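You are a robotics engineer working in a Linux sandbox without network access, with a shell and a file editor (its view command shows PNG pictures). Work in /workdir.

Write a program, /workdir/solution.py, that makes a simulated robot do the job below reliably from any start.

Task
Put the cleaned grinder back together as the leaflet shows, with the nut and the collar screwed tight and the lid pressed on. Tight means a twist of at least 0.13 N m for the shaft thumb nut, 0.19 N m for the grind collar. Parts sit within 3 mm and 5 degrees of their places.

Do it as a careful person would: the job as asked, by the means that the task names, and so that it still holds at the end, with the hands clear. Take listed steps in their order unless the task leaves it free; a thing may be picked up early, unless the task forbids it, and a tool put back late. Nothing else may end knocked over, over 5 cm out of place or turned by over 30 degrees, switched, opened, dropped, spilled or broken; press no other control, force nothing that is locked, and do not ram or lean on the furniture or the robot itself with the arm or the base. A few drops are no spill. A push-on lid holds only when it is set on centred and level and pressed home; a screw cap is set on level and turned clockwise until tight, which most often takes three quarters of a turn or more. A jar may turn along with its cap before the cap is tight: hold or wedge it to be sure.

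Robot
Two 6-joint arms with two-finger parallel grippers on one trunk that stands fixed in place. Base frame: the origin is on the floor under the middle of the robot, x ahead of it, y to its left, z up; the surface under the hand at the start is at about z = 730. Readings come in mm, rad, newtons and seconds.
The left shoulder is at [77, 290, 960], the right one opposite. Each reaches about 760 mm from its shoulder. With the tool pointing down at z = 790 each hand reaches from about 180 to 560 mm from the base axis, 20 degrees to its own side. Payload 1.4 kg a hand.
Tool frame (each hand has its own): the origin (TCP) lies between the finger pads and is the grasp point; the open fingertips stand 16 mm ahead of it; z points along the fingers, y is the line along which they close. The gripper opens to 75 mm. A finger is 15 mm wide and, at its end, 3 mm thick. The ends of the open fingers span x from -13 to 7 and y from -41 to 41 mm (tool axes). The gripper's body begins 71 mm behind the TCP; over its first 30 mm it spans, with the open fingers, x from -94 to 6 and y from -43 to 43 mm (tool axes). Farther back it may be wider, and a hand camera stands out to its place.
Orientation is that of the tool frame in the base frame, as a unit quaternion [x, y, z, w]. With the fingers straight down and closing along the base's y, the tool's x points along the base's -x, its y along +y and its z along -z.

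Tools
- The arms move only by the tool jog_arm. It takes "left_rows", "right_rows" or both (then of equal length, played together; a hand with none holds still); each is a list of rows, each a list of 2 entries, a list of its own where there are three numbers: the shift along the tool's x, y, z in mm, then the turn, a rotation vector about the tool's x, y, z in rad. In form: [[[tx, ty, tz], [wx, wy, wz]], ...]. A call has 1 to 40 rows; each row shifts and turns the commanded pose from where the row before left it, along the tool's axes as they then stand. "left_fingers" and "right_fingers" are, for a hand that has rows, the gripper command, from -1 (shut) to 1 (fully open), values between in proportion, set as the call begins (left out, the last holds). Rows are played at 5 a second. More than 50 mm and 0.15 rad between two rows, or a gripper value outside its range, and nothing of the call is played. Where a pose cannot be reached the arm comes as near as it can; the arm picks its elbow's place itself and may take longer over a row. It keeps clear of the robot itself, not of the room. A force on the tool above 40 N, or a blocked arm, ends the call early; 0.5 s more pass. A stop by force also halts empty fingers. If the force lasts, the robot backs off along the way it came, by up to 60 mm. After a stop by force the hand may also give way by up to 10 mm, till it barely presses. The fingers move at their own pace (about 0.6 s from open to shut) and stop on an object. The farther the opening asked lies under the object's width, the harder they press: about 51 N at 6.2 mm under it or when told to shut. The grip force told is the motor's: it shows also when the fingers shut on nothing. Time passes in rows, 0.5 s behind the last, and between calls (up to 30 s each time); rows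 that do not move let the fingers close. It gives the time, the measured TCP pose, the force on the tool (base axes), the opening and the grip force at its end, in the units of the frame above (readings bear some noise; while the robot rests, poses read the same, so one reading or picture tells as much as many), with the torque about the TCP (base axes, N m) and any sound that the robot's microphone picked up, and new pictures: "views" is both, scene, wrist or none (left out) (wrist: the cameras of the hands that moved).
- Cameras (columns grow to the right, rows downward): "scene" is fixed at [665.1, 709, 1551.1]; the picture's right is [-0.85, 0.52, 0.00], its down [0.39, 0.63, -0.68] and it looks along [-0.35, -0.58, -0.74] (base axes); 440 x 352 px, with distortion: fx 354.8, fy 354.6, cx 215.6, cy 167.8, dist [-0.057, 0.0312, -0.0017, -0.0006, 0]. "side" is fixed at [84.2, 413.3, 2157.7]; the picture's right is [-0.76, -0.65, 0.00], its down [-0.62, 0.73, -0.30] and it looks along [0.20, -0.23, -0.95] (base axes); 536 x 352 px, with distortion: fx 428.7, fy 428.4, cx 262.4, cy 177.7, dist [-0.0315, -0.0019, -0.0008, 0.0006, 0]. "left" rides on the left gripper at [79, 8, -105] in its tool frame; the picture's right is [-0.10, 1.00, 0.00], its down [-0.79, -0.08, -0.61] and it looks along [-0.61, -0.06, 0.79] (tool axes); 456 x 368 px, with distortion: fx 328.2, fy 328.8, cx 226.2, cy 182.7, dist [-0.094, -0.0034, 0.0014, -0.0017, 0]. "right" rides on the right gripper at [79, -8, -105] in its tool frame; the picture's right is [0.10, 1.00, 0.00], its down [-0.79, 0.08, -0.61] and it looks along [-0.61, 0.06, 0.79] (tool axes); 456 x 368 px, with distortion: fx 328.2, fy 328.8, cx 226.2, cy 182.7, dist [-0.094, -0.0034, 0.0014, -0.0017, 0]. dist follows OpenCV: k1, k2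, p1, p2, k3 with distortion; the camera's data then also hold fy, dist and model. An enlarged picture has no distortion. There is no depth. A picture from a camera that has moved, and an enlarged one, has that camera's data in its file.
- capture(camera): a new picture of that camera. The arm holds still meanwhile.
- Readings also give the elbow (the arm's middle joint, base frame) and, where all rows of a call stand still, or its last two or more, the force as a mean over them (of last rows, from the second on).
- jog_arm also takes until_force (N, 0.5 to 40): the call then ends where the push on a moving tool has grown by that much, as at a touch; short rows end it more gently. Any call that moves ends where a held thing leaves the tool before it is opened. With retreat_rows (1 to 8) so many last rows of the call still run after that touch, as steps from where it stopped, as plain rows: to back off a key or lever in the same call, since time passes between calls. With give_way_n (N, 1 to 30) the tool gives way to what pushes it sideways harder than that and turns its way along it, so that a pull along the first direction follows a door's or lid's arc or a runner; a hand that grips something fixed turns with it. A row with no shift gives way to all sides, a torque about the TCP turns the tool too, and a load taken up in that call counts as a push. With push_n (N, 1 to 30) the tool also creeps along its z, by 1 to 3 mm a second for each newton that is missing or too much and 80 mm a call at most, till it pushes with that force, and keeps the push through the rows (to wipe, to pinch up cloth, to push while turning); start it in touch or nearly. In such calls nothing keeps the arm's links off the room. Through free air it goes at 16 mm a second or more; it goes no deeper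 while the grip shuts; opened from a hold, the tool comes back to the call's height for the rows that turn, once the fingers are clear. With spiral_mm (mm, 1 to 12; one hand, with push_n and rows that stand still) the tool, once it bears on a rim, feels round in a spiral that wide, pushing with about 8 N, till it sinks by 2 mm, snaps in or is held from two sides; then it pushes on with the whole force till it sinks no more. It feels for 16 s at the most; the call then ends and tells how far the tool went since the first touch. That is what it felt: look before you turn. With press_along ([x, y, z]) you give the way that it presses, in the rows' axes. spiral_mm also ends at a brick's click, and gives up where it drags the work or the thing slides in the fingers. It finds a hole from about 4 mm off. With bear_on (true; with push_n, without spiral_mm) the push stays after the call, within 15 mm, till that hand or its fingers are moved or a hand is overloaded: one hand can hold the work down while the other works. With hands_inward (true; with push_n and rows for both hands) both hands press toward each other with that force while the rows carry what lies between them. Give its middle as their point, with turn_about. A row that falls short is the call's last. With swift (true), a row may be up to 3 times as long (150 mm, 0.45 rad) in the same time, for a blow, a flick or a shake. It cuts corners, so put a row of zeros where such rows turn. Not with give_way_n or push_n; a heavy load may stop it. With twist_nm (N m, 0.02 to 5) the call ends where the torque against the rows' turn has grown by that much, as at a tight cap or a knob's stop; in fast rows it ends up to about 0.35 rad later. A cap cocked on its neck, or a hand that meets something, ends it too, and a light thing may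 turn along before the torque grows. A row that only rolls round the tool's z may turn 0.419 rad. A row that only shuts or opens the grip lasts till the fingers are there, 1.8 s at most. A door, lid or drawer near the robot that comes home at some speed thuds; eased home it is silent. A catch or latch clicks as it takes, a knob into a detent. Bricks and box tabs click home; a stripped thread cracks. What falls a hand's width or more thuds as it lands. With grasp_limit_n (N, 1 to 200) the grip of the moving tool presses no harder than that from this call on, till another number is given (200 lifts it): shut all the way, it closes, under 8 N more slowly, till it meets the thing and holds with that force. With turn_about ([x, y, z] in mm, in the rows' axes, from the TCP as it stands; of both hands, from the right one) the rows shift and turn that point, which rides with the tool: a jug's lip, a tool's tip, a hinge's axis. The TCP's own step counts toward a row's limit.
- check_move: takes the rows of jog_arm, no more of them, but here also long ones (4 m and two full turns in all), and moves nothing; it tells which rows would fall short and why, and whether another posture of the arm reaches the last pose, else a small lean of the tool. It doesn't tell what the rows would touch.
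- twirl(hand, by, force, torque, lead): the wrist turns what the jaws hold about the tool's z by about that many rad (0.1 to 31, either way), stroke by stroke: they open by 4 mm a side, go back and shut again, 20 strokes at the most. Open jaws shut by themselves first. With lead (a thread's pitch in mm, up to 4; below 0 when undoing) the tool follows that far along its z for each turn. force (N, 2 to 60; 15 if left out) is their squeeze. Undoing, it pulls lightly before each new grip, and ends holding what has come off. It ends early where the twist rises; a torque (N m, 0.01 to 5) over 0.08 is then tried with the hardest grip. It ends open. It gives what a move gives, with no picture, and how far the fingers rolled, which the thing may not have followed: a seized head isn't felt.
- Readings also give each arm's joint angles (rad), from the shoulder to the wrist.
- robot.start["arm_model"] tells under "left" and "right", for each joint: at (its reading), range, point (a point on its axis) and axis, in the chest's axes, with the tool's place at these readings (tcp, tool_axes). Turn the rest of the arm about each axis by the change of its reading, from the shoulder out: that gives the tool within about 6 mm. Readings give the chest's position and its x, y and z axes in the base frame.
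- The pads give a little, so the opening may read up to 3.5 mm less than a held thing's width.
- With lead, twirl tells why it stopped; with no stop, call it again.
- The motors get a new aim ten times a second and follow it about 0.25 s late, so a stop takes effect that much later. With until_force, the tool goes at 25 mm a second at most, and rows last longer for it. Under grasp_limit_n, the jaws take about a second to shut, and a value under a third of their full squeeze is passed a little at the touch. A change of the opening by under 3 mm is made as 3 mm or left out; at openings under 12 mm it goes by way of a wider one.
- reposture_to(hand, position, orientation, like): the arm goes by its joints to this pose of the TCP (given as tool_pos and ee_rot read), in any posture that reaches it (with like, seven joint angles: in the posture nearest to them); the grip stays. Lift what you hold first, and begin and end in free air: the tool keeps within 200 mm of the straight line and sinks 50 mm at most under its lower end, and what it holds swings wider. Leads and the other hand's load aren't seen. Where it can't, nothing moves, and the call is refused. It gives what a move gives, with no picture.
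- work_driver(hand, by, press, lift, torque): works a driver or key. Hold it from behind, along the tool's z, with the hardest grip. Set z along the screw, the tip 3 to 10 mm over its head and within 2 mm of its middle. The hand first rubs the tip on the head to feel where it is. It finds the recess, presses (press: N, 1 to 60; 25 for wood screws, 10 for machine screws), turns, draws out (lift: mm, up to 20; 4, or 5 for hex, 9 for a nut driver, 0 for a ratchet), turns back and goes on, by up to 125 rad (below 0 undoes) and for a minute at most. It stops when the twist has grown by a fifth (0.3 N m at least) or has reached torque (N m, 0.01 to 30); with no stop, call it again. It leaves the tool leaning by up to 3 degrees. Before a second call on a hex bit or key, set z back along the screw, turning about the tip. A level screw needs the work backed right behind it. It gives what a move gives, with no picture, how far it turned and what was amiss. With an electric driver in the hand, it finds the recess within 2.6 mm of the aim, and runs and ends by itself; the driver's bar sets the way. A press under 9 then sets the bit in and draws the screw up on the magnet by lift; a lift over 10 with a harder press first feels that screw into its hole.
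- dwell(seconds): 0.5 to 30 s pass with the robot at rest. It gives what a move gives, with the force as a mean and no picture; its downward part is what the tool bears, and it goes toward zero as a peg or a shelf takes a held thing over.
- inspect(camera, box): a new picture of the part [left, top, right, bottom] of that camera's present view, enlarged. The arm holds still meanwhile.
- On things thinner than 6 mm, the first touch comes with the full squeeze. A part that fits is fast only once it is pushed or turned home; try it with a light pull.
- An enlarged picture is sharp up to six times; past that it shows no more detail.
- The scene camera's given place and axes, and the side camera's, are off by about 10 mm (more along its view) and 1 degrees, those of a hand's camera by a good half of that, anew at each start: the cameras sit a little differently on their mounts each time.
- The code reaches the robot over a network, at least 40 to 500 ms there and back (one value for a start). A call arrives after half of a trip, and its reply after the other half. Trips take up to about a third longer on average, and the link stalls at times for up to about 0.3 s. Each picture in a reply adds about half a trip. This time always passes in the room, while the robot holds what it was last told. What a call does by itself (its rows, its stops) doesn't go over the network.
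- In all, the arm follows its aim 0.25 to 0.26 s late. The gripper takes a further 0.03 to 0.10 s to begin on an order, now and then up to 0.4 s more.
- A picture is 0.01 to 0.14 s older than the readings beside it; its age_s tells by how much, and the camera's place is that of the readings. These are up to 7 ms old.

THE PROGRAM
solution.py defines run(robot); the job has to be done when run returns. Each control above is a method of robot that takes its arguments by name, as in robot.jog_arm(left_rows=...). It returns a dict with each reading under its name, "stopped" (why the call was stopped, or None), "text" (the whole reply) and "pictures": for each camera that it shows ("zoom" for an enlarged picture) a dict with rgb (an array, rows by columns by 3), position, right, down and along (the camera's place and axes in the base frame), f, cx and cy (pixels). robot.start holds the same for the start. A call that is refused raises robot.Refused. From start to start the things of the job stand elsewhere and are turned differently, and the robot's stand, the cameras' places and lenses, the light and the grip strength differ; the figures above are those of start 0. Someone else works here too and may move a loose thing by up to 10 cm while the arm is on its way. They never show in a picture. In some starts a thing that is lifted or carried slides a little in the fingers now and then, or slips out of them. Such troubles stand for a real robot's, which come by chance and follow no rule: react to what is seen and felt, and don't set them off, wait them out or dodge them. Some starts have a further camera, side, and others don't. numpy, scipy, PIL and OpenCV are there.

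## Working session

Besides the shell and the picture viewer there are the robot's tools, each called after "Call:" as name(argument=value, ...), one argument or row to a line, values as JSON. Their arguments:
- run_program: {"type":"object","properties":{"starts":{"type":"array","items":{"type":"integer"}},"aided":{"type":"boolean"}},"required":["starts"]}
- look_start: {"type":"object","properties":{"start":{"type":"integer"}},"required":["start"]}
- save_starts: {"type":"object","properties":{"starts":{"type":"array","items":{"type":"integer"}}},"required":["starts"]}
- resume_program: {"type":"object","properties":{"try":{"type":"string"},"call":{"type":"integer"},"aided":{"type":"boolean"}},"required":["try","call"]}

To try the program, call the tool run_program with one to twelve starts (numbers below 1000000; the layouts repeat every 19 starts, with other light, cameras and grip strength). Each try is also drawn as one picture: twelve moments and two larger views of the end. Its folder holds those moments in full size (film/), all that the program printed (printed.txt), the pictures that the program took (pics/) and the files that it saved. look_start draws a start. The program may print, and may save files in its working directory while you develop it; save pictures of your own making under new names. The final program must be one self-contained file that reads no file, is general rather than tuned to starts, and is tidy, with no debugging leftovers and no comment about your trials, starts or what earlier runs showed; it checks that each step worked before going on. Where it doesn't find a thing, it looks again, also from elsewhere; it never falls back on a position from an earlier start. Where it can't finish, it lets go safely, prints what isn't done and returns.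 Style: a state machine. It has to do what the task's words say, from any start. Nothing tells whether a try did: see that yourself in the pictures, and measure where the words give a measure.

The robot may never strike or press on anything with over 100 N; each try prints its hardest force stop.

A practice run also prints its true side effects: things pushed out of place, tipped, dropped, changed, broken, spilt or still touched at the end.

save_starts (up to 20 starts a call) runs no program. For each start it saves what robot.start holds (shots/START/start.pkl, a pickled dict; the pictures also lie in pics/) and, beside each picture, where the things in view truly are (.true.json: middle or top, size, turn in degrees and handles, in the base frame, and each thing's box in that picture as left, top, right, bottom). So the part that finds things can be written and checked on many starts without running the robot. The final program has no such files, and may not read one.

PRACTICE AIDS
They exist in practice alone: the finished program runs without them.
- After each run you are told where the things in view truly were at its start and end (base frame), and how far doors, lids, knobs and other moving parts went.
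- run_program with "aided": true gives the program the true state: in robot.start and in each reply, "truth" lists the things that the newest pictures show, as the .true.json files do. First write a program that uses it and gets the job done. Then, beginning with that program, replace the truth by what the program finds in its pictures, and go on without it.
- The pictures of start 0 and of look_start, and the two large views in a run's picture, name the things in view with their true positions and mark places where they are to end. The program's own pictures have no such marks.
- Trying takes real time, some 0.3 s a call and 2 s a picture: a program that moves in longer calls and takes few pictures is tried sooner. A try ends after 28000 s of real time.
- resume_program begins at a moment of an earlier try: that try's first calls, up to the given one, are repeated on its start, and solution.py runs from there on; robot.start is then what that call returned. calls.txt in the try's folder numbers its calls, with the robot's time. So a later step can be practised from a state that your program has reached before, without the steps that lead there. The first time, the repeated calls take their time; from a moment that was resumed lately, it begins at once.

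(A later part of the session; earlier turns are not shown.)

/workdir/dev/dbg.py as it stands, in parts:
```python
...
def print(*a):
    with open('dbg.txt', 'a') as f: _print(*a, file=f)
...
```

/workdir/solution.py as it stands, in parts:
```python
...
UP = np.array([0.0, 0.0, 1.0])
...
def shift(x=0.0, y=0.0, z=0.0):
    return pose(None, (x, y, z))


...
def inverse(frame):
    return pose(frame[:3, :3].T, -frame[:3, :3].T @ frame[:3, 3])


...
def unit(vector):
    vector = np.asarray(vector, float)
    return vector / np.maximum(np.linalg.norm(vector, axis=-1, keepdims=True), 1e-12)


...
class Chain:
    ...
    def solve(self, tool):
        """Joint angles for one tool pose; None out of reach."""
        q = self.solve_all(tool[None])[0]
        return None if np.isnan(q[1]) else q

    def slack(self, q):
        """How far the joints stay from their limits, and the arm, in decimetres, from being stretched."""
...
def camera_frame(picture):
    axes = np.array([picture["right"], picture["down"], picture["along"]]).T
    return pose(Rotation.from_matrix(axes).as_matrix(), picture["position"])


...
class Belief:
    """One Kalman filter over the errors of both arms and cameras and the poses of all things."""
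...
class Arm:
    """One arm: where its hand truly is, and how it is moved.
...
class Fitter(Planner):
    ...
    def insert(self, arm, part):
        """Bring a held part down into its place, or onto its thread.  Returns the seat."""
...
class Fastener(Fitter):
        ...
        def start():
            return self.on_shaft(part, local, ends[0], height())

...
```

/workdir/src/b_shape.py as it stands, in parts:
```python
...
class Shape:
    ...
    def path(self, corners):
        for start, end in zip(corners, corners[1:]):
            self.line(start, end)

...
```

View /workdir/tmp/a.png

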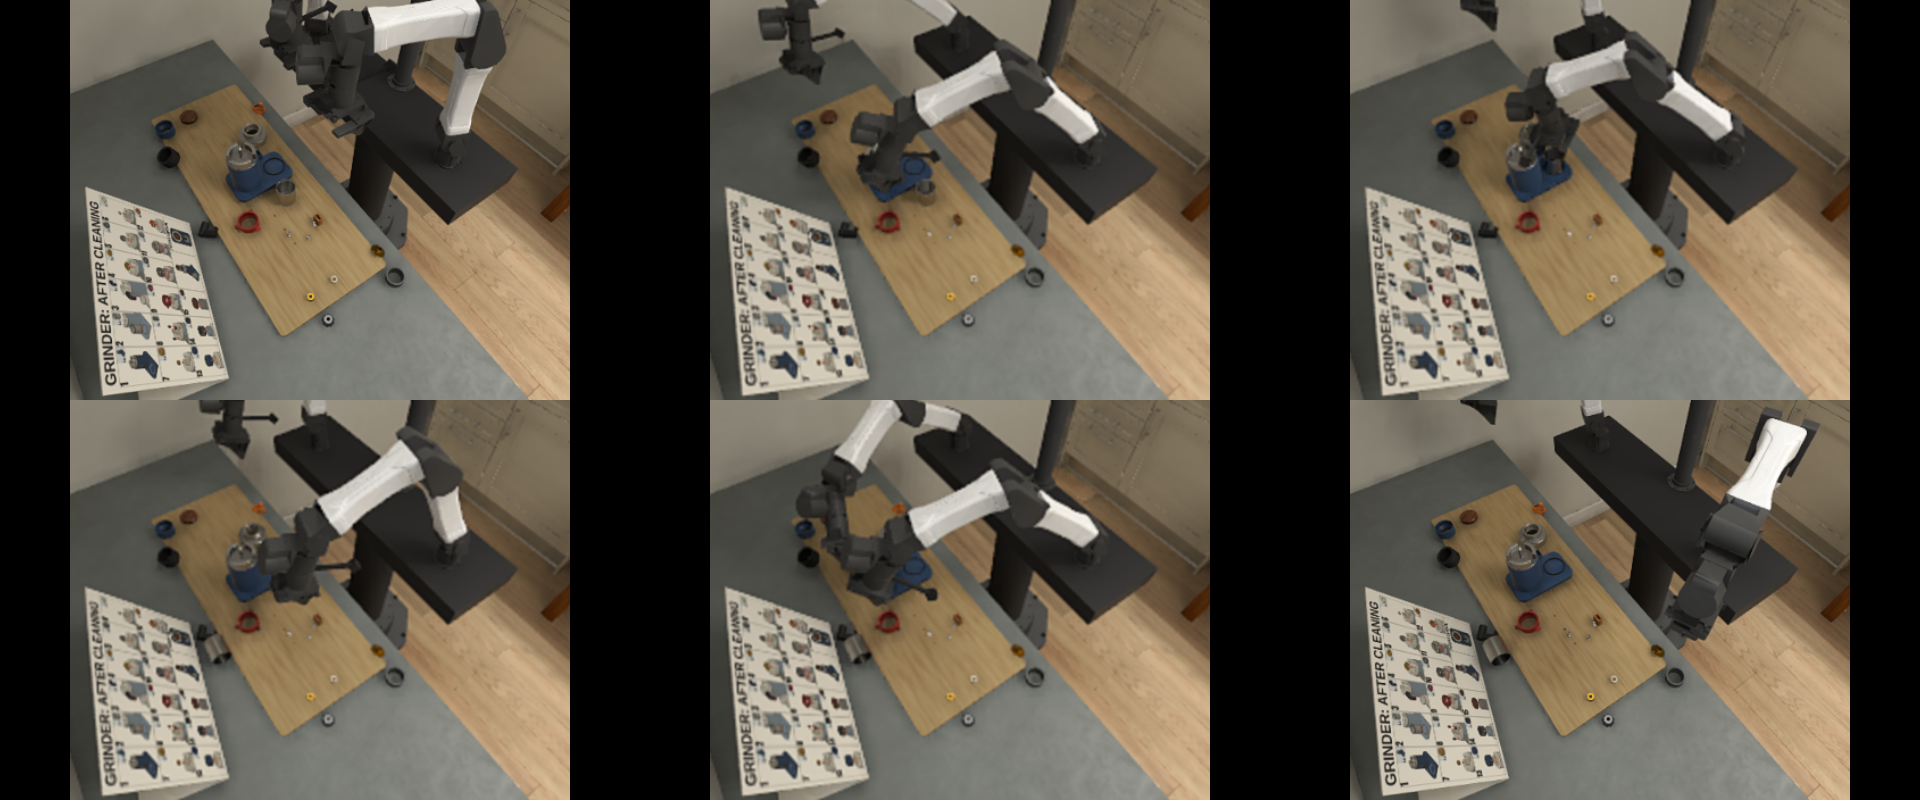

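```bash
cd /workdir; cat > dev/ps.py <<'E'
import sys,glob,cv2,numpy as np,os
d=sys.argv[1]; a,b=int(sys.argv[2]),int(sys.argv[3]); cols=int(sys.argv[4]); W=int(sys.argv[5]) if len(sys.argv)>5 else 300
fs=[f for f in sorted(glob.glob(f'/workdir/runs/{d}/pics/*.png'),key=lambda f:int(os.path.basename(f).split('_')[0])) if a<=int(os.path.basename(f).split('_')[0])<=b]
H=int(W*0.8); ims=[]
for f in fs:
    m=cv2.resize(cv2.imread(f),(W,H),interpolation=cv2.INTER_AREA); cv2.putText(m,os.path.basename(f)[:4],(3,16),0,0.55,(0,255,255),2); ims.append(m)
ims+=[ims[0]*0]*(-len(ims)%cols)
cv2.imwrite('/workdir/tmp/a.png',np.vstack([np.hstack(ims[i:i+cols]) for i in range(0,len(ims),cols)]))
E
python3 dev/ps.py 052_start67 103 174 5 300
```

```text
(no output)
```

View /workdir/tmp/a.png

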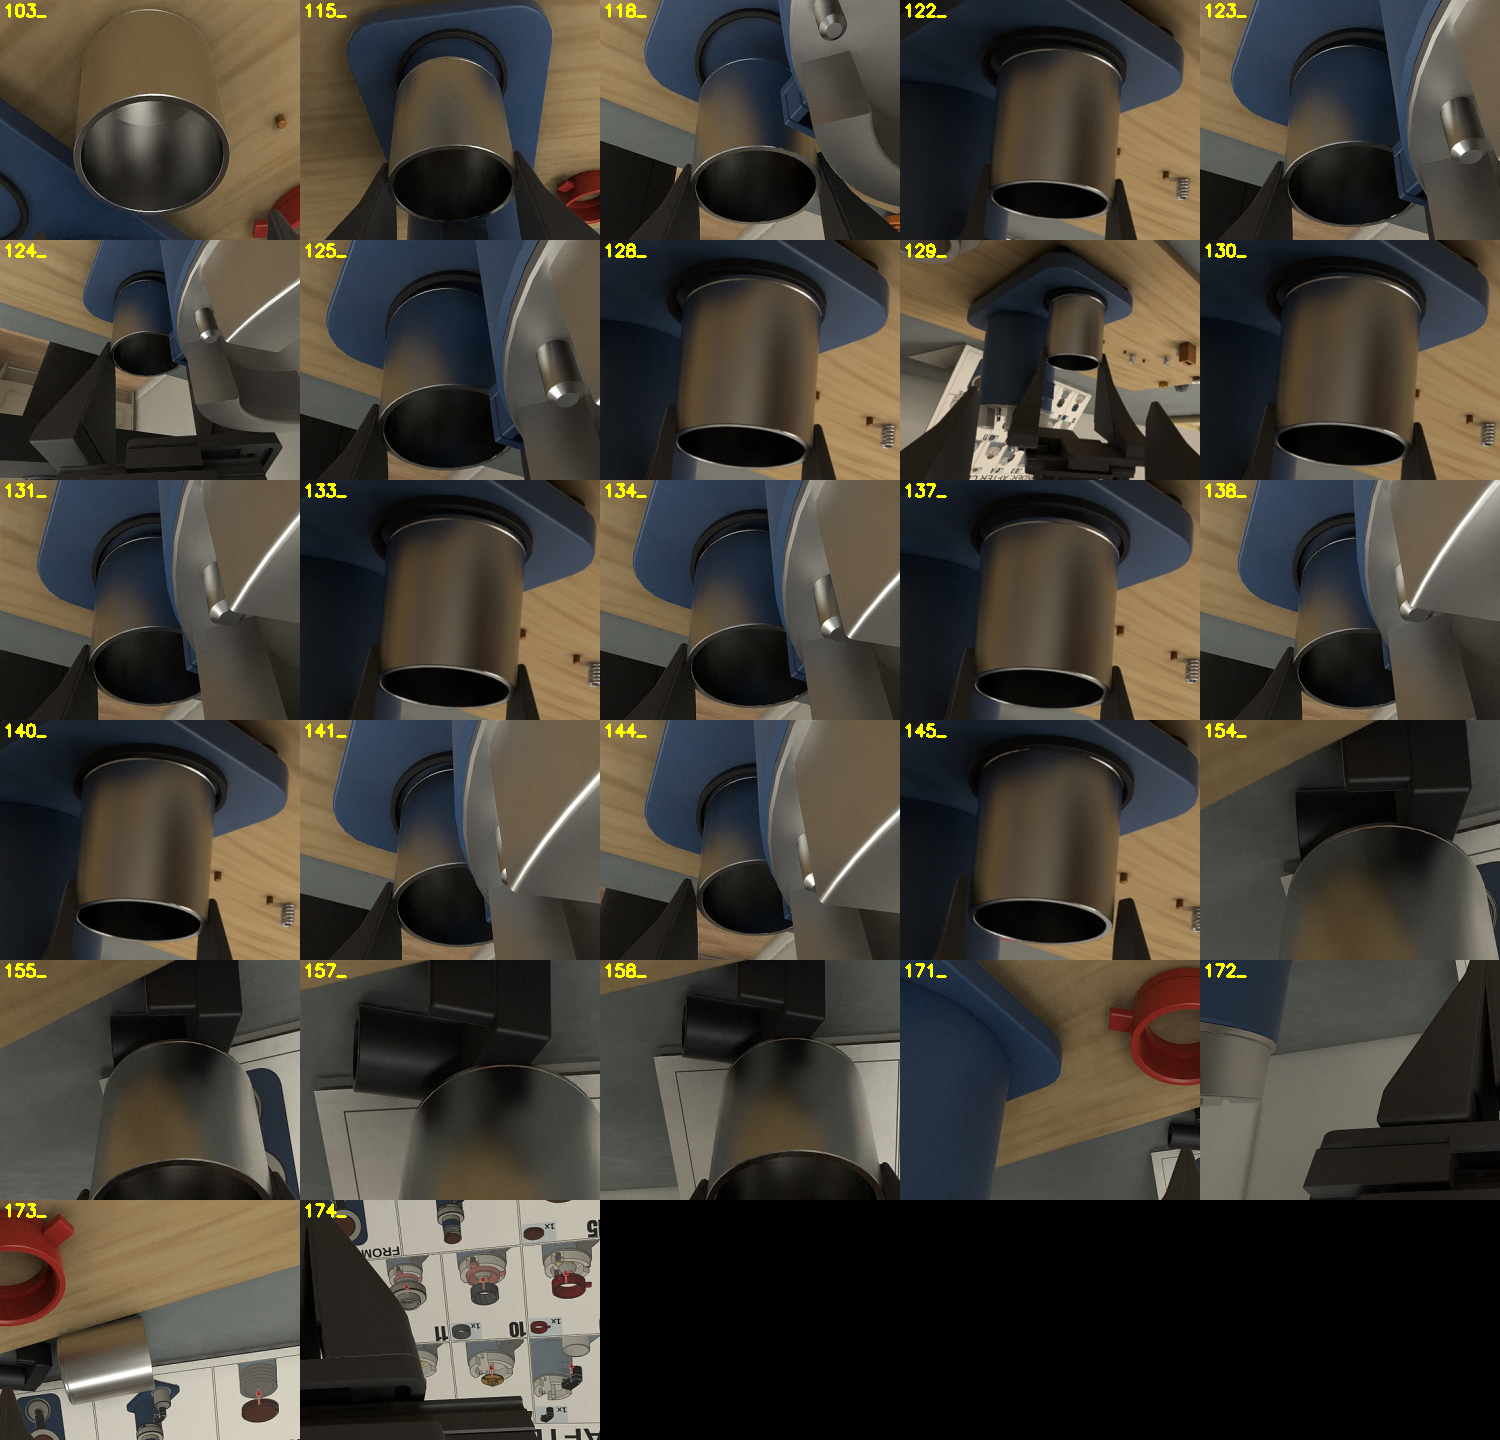

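```bash
cd /workdir; cat src/g_room.py src/h_bench.py
```

```text
# ---------------------------------------------------------------- keeping clear

class Room:
    """What one arm has to keep clear of: the table, the things, the robot's trunk and the other arm."""

    MARGIN = 14.0

    def __init__(self, arm, placed, other=None):
        """`placed` are (shape, pose) pairs, `other` the balls of the other arm."""
        self.arm, self.other = arm, other
        self.solids = [(shape, inverse(frame)) for shape, frame in placed]
        corners = np.array([apply(frame, list(itertools.product(*zip(shape.low, shape.high)))) for shape, frame in placed])
        self.lows, self.highs = corners.reshape(-1, 8, 3).min(axis=1), corners.reshape(-1, 8, 3).max(axis=1)

    def spaces(self, frames, balls, cap=MARGIN):
        """For each pose, the least distance from balls carried there to the table and the things."""
        frames = np.reshape(frames, (-1, 4, 4))
        points = (balls[:, :3] @ frames[:, :3, :3].transpose(0, 2, 1) + frames[:, None, :3, 3]).reshape(-1, 3)
        radii = np.tile(balls[:, 3], len(frames))
        least = np.minimum(points[:, 2] - radii - TABLE, cap)
        low, high = (points.T - radii).min(axis=1) - cap, (points.T + radii).max(axis=1) + cap
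        for i in np.nonzero(((self.lows < high) & (self.highs > low)).all(axis=1))[0]:
            shape, back = self.solids[i]
            least = np.minimum(least, shape.distance(apply(back, points), cap + radii) - radii)
        return least.reshape(len(frames), -1).min(axis=1)

    def from_robot(self, q):
        """The least distance from the robot's stand and from the other arm."""
        balls = self.arm.balls(q)[6:]
        least = (SHAPES["trunk"].distance(balls[:, :3], 120) - balls[:, 3]).min() + 6
        if self.other is not None:
            least = min(least, (cdist(balls[:, :3], self.other[:, :3]) - balls[:, 3:] - self.other[:, 3]).min())
        return float(least)

    def clearance(self, q, gap, load=None, cap=MARGIN, frame=None):
        """The room round the arm at these joint angles; `load` are the balls of what it holds."""
        frame = self.arm.frame_at(q) if frame is None else frame
        balls = self.arm.balls(q, gap, frame)
        if load is not None:
            balls = np.vstack([balls, moved(frame, load)])
        return min(self.spaces(np.eye(4), balls, cap)[0], self.from_robot(q))

    def at(self, frame, gap, load=None, cap=MARGIN, slack=0.04):
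        """The room round the arm with the hand at a pose; far below zero out of reach."""
        q = self.arm.joints_for(frame)
        return self.clearance(q, gap, load, cap, frame) if self.arm.chain.slack(q) > slack else -100.0

    def routes(self, goal, gap, load=None):
        """Clear ways from where the arm is to a goal, as closely spaced joint angles; the plainest first."""
        chain, start = self.arm.chain, self.arm.q
        ends = [(chain.forward(q)[:3, 3], self.clearance(q, gap, load)) for q in (start, goal)]

        def steps(a, b):
            return np.linspace(a, b, 2 + int(np.abs((b - a) * (30, 30, 25, 17, 14, 10)).max()))[1:]

        def free(q):
            place = chain.forward(q)[:3, 3]
            need = min([self.MARGIN] + [room + 0.15 * norm(place - end) for end, room in ends]) - 1.5
            return chain.slack(q) > 0 and self.clearance(q, gap, load) >= need

        def raised(q, by):
            if not by:
                return q
            tool = chain.forward(q)
            inward = unit(np.r_[(chain.base - tool[:3, 3])[:2], 0])
            tries = [chain.solve(shift(*(by * (UP + k * inward))) @ tool) for k in (0, 0.4, 0.8)]
            return next((q for q in tries if chain.slack(q) > 0.02), q - by / 450 * np.array([0, 1, 0, 0, 0, 0]))

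        def eased(q):
            tries = [chain.solve(shift(*apply(spin(z=k * TURN / 12), (20, 0, 12))) @ chain.forward(q)) for k in range(12)]
            return max([q] + [q for q in tries if chain.slack(q) > 0.02], key=lambda q: self.clearance(q, gap, load, 40))

        first, last = eased(start), eased(goal)
        rises = sorted(itertools.product((0, 40, 90, 150, 220, 290), repeat=2), key=sum)
        ways = itertools.chain(
            (way for a, b in rises for way in ([raised(start, a), raised(goal, b)], [first, raised(first, a), raised(last, b), last])),
            ([first, raised(first, a), raised((start + goal) / 2, 150) + RANDOM.normal(0, 0.3, 6), raised(last, b), last]
             for a, b in RANDOM.choice((0, 40, 90, 150), (80, 2))))
        tested = {}
        for way in ways:
            legs = [(a, b) for a, b in zip([start, *way], [*way, goal]) if a is not b]
            for a, b in legs:
                key = a.tobytes() + b.tobytes()
                if key not in tested:
                    tested[key] = all(free(q) for q in RANDOM.permutation(steps(a, b)))
                if not tested[key]:
                    break
            else:
                yield np.vstack([steps(a, b) for a, b in legs])


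# ---------------------------------------------------------------- the bench: looking and travelling

class Bench:
    """Both arms, the things on the table, and what the hand cameras tell about them.

    While things are missing, the arms stay above them: `unknown` is how far they may rise over the board.
    """

    SHARPEST = 6.5
    SQUASH = 0.74

    def __init__(self, robot):
        self.robot, self.belief = robot, Belief()
        self.arms = [Arm(robot, side, self.belief) for side in ("left", "right")]
        self.things, self.unknown = [], 0
        for arm in self.arms:
            self.calibrate(arm, robot.start["pictures"][arm.side])

    def other(self, arm):
        return self.arms[1 - self.arms.index(arm)]

    def add(self, kind, frame, spread):
        self.things.append(Thing(self.belief, kind, frame, spread))
        return self.things[-1]

    def room(self, arm, skip=(), also=(), alone=False):
        other = self.other(arm)
        placed = [(thing.shape, thing.frame) for thing in self.things if thing is not arm.load and thing not in skip]
        if self.unknown:
            placed.append((SHAPES["unseen"], shift(z=BOARD + self.unknown)))
        return Room(arm, placed + list(also), None if alone else other.balls(other.q))

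    def go(self, arm, frame, gap=None):
        """Bring the hand to a pose through free air.  Tells whether there was a way."""
        arm.regain()
        goal, room = arm.joints_for(frame), self.room(arm)
        if arm.chain.slack(goal) < 0:
            raise Setback(f"the {arm.side} arm cannot reach there")
        for path in itertools.islice(room.routes(goal, max(gap or 0, arm.gap), arm.load_balls()), 0, 24, 3):
            path = arm.paced(path)
            if min(room.from_robot(q) for q in path) > 32 or not arm.objection(path):
                arm.bias = arm.sway = np.zeros(3)
                arm.follow(path, gap)
                return True
        return False

    def park(self, arm):
        return gap_between(arm.frame, arm.home)[0] > 30 and self.go(arm, arm.home)

    def travel(self, arm, frame, gap=None):
        """Bring the hand to a pose; the other arm makes way if it has to."""
        goal, arm.errand = arm.joints_for(frame), frame
        if goal is not None and self.room(arm).from_robot(goal) < min(30, self.room(arm, alone=True).from_robot(goal)):
            self.park(self.other(arm))
        if not (self.go(arm, frame, gap) or self.park(self.other(arm)) and self.go(arm, frame, gap)):
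            raise Setback(f"no clear way for the {arm.side} arm")

    def leave(self, arm, way, length):
        """Move a hand out from among things: in a direction, or drawn back as well where room or reach are short."""
        room, balls, choices = self.room(arm), hand_balls(round(arm.gap)), []
        for k, back in enumerate((0, 0.7, 2, 10)):
            offset = length * unit(way - back * arm.frame[:3, 2])
            frames = [shift(*(share * offset)) @ arm.frame for share in np.linspace(0, 1, 12)]
            if arm.chain.slack(arm.joints_for(frames[-1])) > 0:
                spaces = room.spaces(frames, balls, 0.1)
                choices.append((max(spaces[0] - spaces.min() - 1, 0), k, offset))
        if choices:
            arm.slide(min(choices)[2])

    # Pictures

    def snap(self, arm, points=None, spare=0.0):
        """A picture from a hand, enlarged so that it just holds these points with some millimetres to spare."""
        lens = arm.lens
        size, middle = np.array(lens["rgb"].shape[1::-1]), np.array([lens["cx"], lens["cy"]])
        box = np.r_[0, 0, size]
        if points is not None:
            local = apply(inverse(arm.camera.frame), points)
            depth = max(float(np.median(local[:, 2])), 50.0)
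            flat = np.clip(local[:, :2] / np.maximum(local[:, 2:], 20), -0.8, 0.8)
            uv = middle + lens["f"] * flat * (1 + lens["dist"][0] * (flat ** 2).sum(axis=1, keepdims=True))
            low, high = uv.min(axis=0) - spare * lens["f"] / depth, uv.max(axis=0) + spare * lens["f"] / depth
            low, high = np.clip(low, 0, size), np.clip(high, 0, size)
            half = size / 2 * min(1, max(((high - low) / size).max(), lens["f"] / depth / self.SHARPEST, 1 / 6))
            centre = np.clip((low + high) / 2, half, size - half)
            box = np.r_[centre - half, centre + half]
        picture = self.robot.inspect(camera=arm.side, box=np.round(box).astype(int).tolist())["pictures"]["zoom"]
        arm.note(camera_frame(picture) @ inverse(arm.camera.anchor))
        return View(picture, arm.camera.frame)

    def panorama(self, arm):
        """All that a hand's camera sees, twice as sharp: four enlarged pictures put together."""
        lens = arm.lens
        size = np.array(lens["rgb"].shape[1::-1])
        whole = dict(f=2 * lens["f"], cx=2 * lens["cx"], cy=2 * lens["cy"], rgb=np.zeros((*2 * size[::-1], 3), np.uint8))
        for corner in itertools.product((0, 0.48), repeat=2):
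            box = np.r_[size * corner, size * np.add(corner, 0.52)]
            tile = self.robot.inspect(camera=arm.side, box=np.round(box).astype(int).tolist())["pictures"]["zoom"]
            scale = whole["f"] / tile["f"]
            warp = np.array([(scale, 0, whole["cx"] - scale * tile["cx"]), (0, scale, whole["cy"] - scale * tile["cy"])])
            layer = cv2.warpAffine(np.maximum(tile["rgb"], 1), warp, tuple(2 * size), None, cv2.INTER_CUBIC,
                                   cv2.BORDER_REPLICATE)
            inside = cv2.warpAffine(np.ones(size[::-1], np.uint8), warp, tuple(2 * size), None, cv2.INTER_NEAREST) > 0
            shared = inside & (whole["rgb"][..., 1] > 40)
            gain = np.median(whole["rgb"][shared] / np.maximum(layer[shared], 1), axis=0) if shared.sum() > 500 else 1
            whole["rgb"][inside] = np.clip(layer[inside] * gain, 0, 255)
        arm.note(camera_frame(tile) @ inverse(arm.camera.anchor))
        return View({**tile, **whole}, arm.camera.frame)

    def covers(self, but=None, hands=None):
        """What may hide a thing, as (shape, pose, margin)."""
        things = [(thing.shape, thing.frame, 0.3) for thing in self.things if thing is not but and thing.kind != "board"]
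        hands = [(hand_shape(round(arm.gap)), arm.frame, 0.8) for arm in (self.arms if hands is None else hands)]
        return things + hands + [STAND]

    def looks(self, thing):
        """The shape that a thing shows: a grip draws the rubber bellows in toward the pads."""
        if thing.kind != "bellows" or thing.holder not in self.arms:
            return thing.shape
        return Squashed(thing.shape, inverse(thing.local) @ shift(*PAD), self.SQUASH)

    def fit(self, view, camera, thing, shape=None, covers=None, sketch=None):
        """Find a thing near where it is expected and take that in; a sketch of its outline may lead the way.

        Returns the fit; False if it is not found, None if it does not show from there.
        A spring's outline is trusted less, as each coil looks like the next, and so is the size of what is squashed.
        """
        view.frame, coiled = camera.frame, thing.kind == "spring"
        covers = self.covers(thing) if covers is None else covers
        shape, frame = shape or self.looks(thing), thing.frame
        points = view.edges(shape, frame, covers)[0]
        if len(points) < 12:
            return None
        centre, size = points.mean(axis=0), 2 * norm(points.std(axis=0))
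        ray = centre - apply(inverse(frame), view.eye)
        noise = variance([0.1] * 3 + [0.001 + 0.25 / size] * 3, centre)
        scaling = 0.003 if thing.kind in ("body", "fingers") else 0.03 if isinstance(shape, Squashed) else 0.004 + 0.2 / size
        noise[:3, :3] += np.outer(ray, ray) * scaling ** 2
        frame, cov = thing.apparent(ray), self.belief.doubt(thing, camera, ray) + noise
        there = adjoint(shift(*-centre))[:3]
        there, along = there @ cov @ there.T, unit(ray)
        across = np.eye(3) - np.outer(along, along)
        reach, depth = 3 * math.sqrt(np.linalg.eigvalsh(across @ there @ across)[-1]), math.sqrt(along @ there @ along)
        depths = (0, -1.3 * depth, 1.3 * depth) if depth * size * view.scale(frame[:3, 3]) ** 2 > 4 * view.f else (0,)
        guesses = [frame @ shift(*(along * d)) @ turn for d in depths
                   for turn in variants(shape, cov, centre * (0, 0, 1) if shape.period < TURN else centre)]
        starts, stiffness = [frame], np.linalg.inv(cov)
        if sketch:
            starts += [refine(sketch, shape, frame, stiffness, frame, covers, (first, 14, 8, 4, 2.5)).frame for first in (20, 45)]
        elif reach * view.scale(apply(frame, centre)) > 4 or len(guesses) > 1:
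            guesses = [guesses[i] for i in RANDOM.permutation(len(guesses))[:150]]
            starts += search(view, shape, guesses, reach, covers, keep=3 + len(guesses) // 15)
        fits = [refine(view, shape, start, stiffness, frame, covers) for start in starts]
        misses = [untwist(inverse(frame) @ fit.frame) for fit in fits]
        merits = [fit.score - (0.012 if coiled else 0.004) * miss @ stiffness @ miss for fit, miss in zip(fits, misses)]
        best = fits[int(np.argmax(merits))]
        if max(merits) < max(0.38 if coiled else 0.45, 0.16 + 2 / math.sqrt(best.count + 1)):
            return False
        self.belief.observe(thing, camera, ray, inverse(view.frame) @ best.frame, best.info, noise * (9 if coiled else 1))
        return best

    def calibrate(self, arm, picture):
        """Learn where the camera sits from the fingers that it sees."""
        return self.fit(View(picture), arm.camera, arm.fingers, hand_shape(round(arm.gap, 1)), ())

    def sight(self, arm, things, points=None, spare=6.0):
        """Look at things, and tell for each whether it was found."""
        if points is None:
            points = np.vstack([apply(thing.frame, thing.shape.points) for thing in things])
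        spread = max(math.sqrt(np.diag(self.belief.doubt(thing, arm.camera))[:3].max()) for thing in things)
        view = self.snap(arm, points, spare + 2.5 * spread)
        return [self.fit(view, arm.camera, thing) for thing in things]

    def showing(self, points, eye, but=None, hands=()):
        """The share of these points that no thing and none of these hands hides from a place."""
        return 1 - hidden_by(self.covers(but, hands), points, eye).mean()

    def in_sight(self, arm, thing):
        """Whether enough of a thing should show to a hand's camera."""
        points = apply(thing.frame, probes(thing.shape)[::3, :3])
        local = apply(inverse(arm.camera.frame), points)
        inside = (np.abs(local[:, :2]) < local[:, 2:] * (0.66, 0.53)).all(axis=1)
        return inside.mean() > 0.5 and inside.mean() * self.showing(points[inside], arm.camera.frame[:3, 3], thing, self.arms) > 0.35

    def viewpoint(self, arm, point, distances, merit, pitches=(15, 0, 30, 42, -15), apart=24):
        """The best clear pose with the camera on a point, a little below the fingertips; merit(eye) is 0 to 1."""
        room, radial = self.room(arm), heading(point - arm.chain.base)
        choices = sorted((0.12 * i + 0.04 * k + 0.1 * abs(yaw), distance, pitch, radial + yaw)
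                         for i, distance in enumerate(distances) for k, pitch in enumerate(pitches)
                         for yaw in np.arange(-90, 91, 15) * DEG)
        best, most = None, -0.3
        for cost, distance, pitch, yaw in choices:
            if 1 - cost <= most:
                break
            frame = hand_down(point, yaw, pitch * DEG) @ shift(*-apply(arm.camera.local, distance * unit((0, -0.2, 1))))
            if room.at(frame, arm.gap, arm.load_balls(), 25) >= 24 and room.from_robot(arm.joints_for(frame)) > apart:
                worth = merit(apply(frame, arm.camera.local[:3, 3]))
                if worth > 0.2 and worth - cost > most:
                    best, most = frame, worth - cost
        return best

    def face(self, arm, thing):
        """Bring a hand's camera where a thing shows well, from another side than now.  Tells whether it got there."""
        points, side = apply(thing.frame, probes(thing.shape)[::4, :3]), arm.camera.frame[:3, 3] - thing.middle
        frame = self.viewpoint(arm, thing.middle, (190, 250, 330), lambda eye: min(1, 1.5 * self.showing(points, eye, thing))
                               * min(1, 0.5 + 1.5 * angle_between(eye - thing.middle, side)))
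        if frame is None:
            return False
        try:
            self.travel(arm, frame, 75)
        except Setback:
            return False
        return True
```

```bash
cd /workdir; export OMP_NUM_THREADS=1 OPENBLAS_NUM_THREADS=1; sed -n '/^class Chain/,$p' src/a_geom.py; cat runs/052_start67/pics/144_zoom.json | head -c 600; echo; cat runs/052_start67/pics/145_zoom.json | head -c 600; ls shots | head -30
```

```text
class Chain:
    """Forward and inverse kinematics of one arm, from the model that the robot tells."""

    JOINTS = [0, 1, 3, 4, 5, 6]
    REST = np.array([0, 0, math.pi / 2, 0, math.pi / 2, 0])

    def __init__(self, model, chest):
        points = np.array(model["point"], float)[self.JOINTS] + chest
        axes = unit(np.array(model["axis"], float)[self.JOINTS])
        tool = pose(np.array(model["tool_axes"]).T, np.array(model["tcp"]) + chest)
        self.points, self.axes, self.tool = points, axes, tool
        points, axes, tool = self.links(2 * self.REST - np.array(model["at"])[self.JOINTS])
        self.points, self.axes = points, np.round(axes)
        self.points[:, 1] = points[0, 1]
        self.tool = pose(np.round(tool[:3, :3]), (tool[0, 3], points[0, 1], tool[2, 3]))
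        self.limits = np.array(model["range"])[self.JOINTS]
        self.base = self.points[0]
        wrist = np.array([points[4, 0], self.base[1], points[5, 2]])
        self.wrist = apply(inverse(self.tool), wrist)
        self.upper = norm(self.points[2] - self.points[1])
        fore = self.points[3] - self.points[2]
        self.fore, self.crook = norm(fore), math.atan2(fore[2], fore[0])
        self.stub = wrist[0] - self.points[3, 0]

    def links(self, q):
        """Points and axes of the joints, and the tool's pose."""
        frame = np.eye(4)
        points, axes = np.zeros((6, 3)), np.zeros((6, 3))
        for i in range(6):
            points[i], axes[i] = apply(frame, self.points[i]), frame[:3, :3] @ self.axes[i]
            turn = rotation(self.axes[i] * (q[i] - self.REST[i]))
            frame = frame @ pose(turn, self.points[i] - turn @ self.points[i])
        return points, axes, frame @ self.tool

    def forward(self, q):
        return self.links(q)[2]

    def solve_all(self, tools):
        """Joint angles, elbow up, for a stack of tool poses; not numbers out of reach.  Limits are not checked."""
        x, y, z = (tools[:, :3, :3] @ self.wrist + tools[:, :3, 3] - self.base).T
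        azimuth = np.arctan2(y, x)
        (back_out, along_out), (back_side, along_side) = (
            (a[:, None] * tools[:, 0, :3:2] + b[:, None] * tools[:, 1, :3:2]).T
            for a, b in ((np.cos(azimuth), np.sin(azimuth)), (-np.sin(azimuth), np.cos(azimuth))))
        dip = np.arctan2(-tools[:, 2, 2], along_out)
        reach = np.hypot(x, y) - (self.points[1, 0] - self.base[0]) - self.stub * np.cos(dip)
        rise = z + self.base[2] - self.points[1, 2] + self.stub * np.sin(dip)
        cosine = (reach ** 2 + rise ** 2 - self.upper ** 2 - self.fore ** 2) / (2 * self.upper * self.fore)
        bend = np.arccos(np.where(np.abs(cosine) <= 1, cosine, np.nan))
        shoulder = np.arctan2(reach, rise) - np.arctan2(self.fore * np.sin(bend), self.upper + self.fore * np.cos(bend))
        elbow, swerve = bend + self.crook, np.arcsin(np.clip(along_side, -1, 1))
        roll = np.arctan2(back_side / np.cos(swerve), -back_out * np.sin(dip) - tools[:, 2, 0] * np.cos(dip))
        return np.stack([azimuth * self.axes[0, 2], shoulder, elbow, dip - shoulder - elbow + math.pi / 2,
                         math.pi / 2 + swerve * self.axes[4, 2], roll * self.axes[5, 0]], -1)

    def solve(self, tool):
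        """Joint angles for one tool pose; None out of reach."""
        q = self.solve_all(tool[None])[0]
        return None if np.isnan(q[1]) else q

    def slack(self, q):
        """How far the joints stay from their limits, and the arm, in decimetres, from being stretched."""
        if q is None:
            return -1.0
        stretch = (self.upper + self.fore) * (1 - np.cos((q[..., 2] - self.crook) / 2))
        return np.minimum(np.minimum(q - self.limits[:, 0], self.limits[:, 1] - q).min(axis=-1),
                          (np.copysign(stretch, q[..., 2] - self.crook) - 2.5) / 100)
{"position": [529.2, 43.5, 906.3], "right": [0.4186, -0.9066, -0.0525], "down": [-0.5342, -0.2926, 0.7932], "along": [-0.7345, -0.304, -0.6068], "f": 485.5, "cx": 237.9, "cy": 290.7, "age_s": 0.053}
{"position": [206.0, -199.6, 920.4], "right": [-0.6809, 0.7323, -0.0088], "down": [0.0704, 0.0773, 0.9945], "along": [0.7289, 0.6766, -0.1042], "f": 1213.5, "cx": 208.8, "cy": 560.0, "age_s": 0.035}0
1
10
11
12
13
14
15
16
17
18
2
3
4
5
6
7
8
9
```

```bash
cd /workdir; export OMP_NUM_THREADS=1 OPENBLAS_NUM_THREADS=1; cat > tmp/l67.py <<'E'
import sys,pickle,json,numpy as np
sys.path.insert(0,'/workdir')
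from solution import *
np.set_printoptions(precision=2,suppress=True,linewidth=200)
st=pickle.load(open('/workdir/shots/10/start.pkl','rb'))
class R: start=st
b=Belief(); arm=Arm(R,'left',b)
print(arm.chain.limits.T)
for n in ('115','123','141','144'):
    j=json.load(open(f'/workdir/runs/052_start67/pics/{n}_zoom.json'))
    T=camera_frame(j)@inverse(arm.camera.anchor)
    q=arm.chain.solve(T); print(n,T[:3,3],T[:3,2],q,arm.chain.slack(q))
for back in (0,0.7,2,10,-0.5):
    for L in (10,20,28,35,50):
        q=arm.chain.solve(shift(*(L*unit(UP-back*T[:3,2])))@T); print(back,L,q,round(float(arm.chain.slack(q)),3))
E
python3 tmp/l67.py
```

```text
[[-2.58 -1.54  0.03 -1.54  0.03 -2.06]
 [ 3.02  2.06  3.05  1.54  3.11  2.06]]
115 [427.22   2.87 849.31] [ 0.23  0.08 -0.97] [0.7  0.9  1.03 1.08 1.78 0.65] 0.3768692927658656
123 [431.56   5.87 829.37] [-0.25 -0.07 -0.97] [ 0.68  1.03  0.86  1.4   1.36 -1.89] 0.13478365049779661
141 [433.17   2.26 827.32] [-0.26 -0.06 -0.96] [ 0.68  1.06  0.82  1.42  1.36 -1.94] 0.1121590077464103
144 [431.86   3.95 825.03] [-0.26 -0.06 -0.96] [ 0.68  1.05  0.86  1.4   1.36 -1.94] 0.12063062476051689
0 10 [ 0.68  1.04  0.83  1.44  1.36 -1.94] 0.097
0 20 [ 0.68  1.04  0.79  1.48  1.36 -1.94] 0.06
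0 28 [ 0.68  1.04  0.76  1.51  1.36 -1.94] 0.028
0 35 [ 0.68  1.04  0.73  1.54  1.36 -1.94] -0.001
0 50 [ 0.68  1.05  0.65  1.61  1.36 -1.94] -0.07
0.7 10 [ 0.68  1.05  0.82  1.44  1.36 -1.94] 0.093
0.7 20 [ 0.68  1.05  0.77  1.49  1.36 -1.94] 0.05
0.7 28 [ 0.68  1.05  0.73  1.52  1.36 -1.94] 0.014
0.7 35 [ 0.68  1.06  0.69  1.56  1.36 -1.95] -0.02
0.7 50 [ 0.67  1.08  0.58  1.64  1.36 -1.95] -0.103
2 10 [ 0.68  1.05  0.81  1.45  1.36 -1.94] 0.09
2 20 [ 0.68  1.05  0.76  1.49  1.36 -1.94] 0.045
2 28 [ 0.68  1.06  0.71  1.53  1.36 -1.95] 0.006
2 35 [ 0.67  1.07  0.67  1.57  1.36 -1.95] -0.031
2 50 [ 0.67  1.11  0.54  1.66  1.36 -1.95] -0.125
10 10 [ 0.68  1.05  0.81  1.45  1.36 -1.94] 0.088
10 20 [ 0.68  1.06  0.75  1.5   1.36 -1.95] 0.04
10 28 [ 0.67  1.07  0.7   1.54  1.36 -1.95] -0.002
10 35 [ 0.67  1.09  0.65  1.58  1.36 -1.95] -0.042
10 50 [ 0.66  1.14  0.49  1.68  1.36 -1.96] -0.148
-0.5 10 [ 0.69  1.03  0.85  1.43  1.36 -1.93] 0.108
-0.5 20 [ 0.69  1.02  0.83  1.45  1.36 -1.93] 0.083
-0.5 28 [ 0.69  1.01  0.82  1.47  1.36 -1.93] 0.062
-0.5 35 [ 0.7   1.    0.81  1.49  1.36 -1.92] 0.042
-0.5 50 [ 0.7   0.98  0.78  1.54  1.36 -1.92] -0.002
```

```bash
cd /workdir; python3 dev/ps.py 052_start68 95 175 6 260; sed -n 75,150p runs/052_start68/calls.txt | awk '{printf "%s:%s:%s ", $1,$2,substr($4,1,3)}'
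```

```text
75:117.6:jog 76:118.9:jog 77:120.1:jog 78:121.2:jog 79:122.5:jog 80:126.0:jog 81:129.1:jog 82:129.3:ins 83:134.5:jog 84:137.0:jog 85:137.3:ins 86:138.0:ins 87:140.9:jog 88:141.2:ins 89:141.8:ins 90:143.7:jog 91:146.2:jog 92:148.8:jog 93:151.5:jog 94:152.4:jog 95:152.7:ins 96:153.2:ins 97:154.6:jog 98:155.8:jog 99:157.3:jog 100:157.6:ins 101:158.4:ins 102:160.2:rep 103:165.8:jog 104:166.0:ins 105:167.8:jog 106:169.0:jog 107:170.4:jog 108:171.6:jog 109:171.8:ins 110:174.0:jog 111:175.1:jog 112:176.1:jog 113:177.0:jog 114:178.5:jog 115:179.6:jog 116:181.1:jog 117:182.2:jog 118:183.3:jog 119:184.7:jog 120:185.2:che 121:185.7:che 122:186.1:che 123:186.5:che 124:186.9:che 125:187.4:che 126:187.8:che 127:188.3:che 128:193.0:jog 129:193.5:che 130:194.1:che 131:194.5:che 132:194.9:che 133:195.3:che 134:195.8:che 135:196.2:che 136:196.7:che 137:198.2:jog 138:200.0:jog 139:201.3:jog 140:202.3:jog 141:209.3:jog 142:209.6:ins 143:212.9:jog 144:214.3:jog 145:215.2:jog 146:216.3:jog 147:218.1:jog 148:221.1:jog 149:221.3:ins 150:223.0:jog 
```

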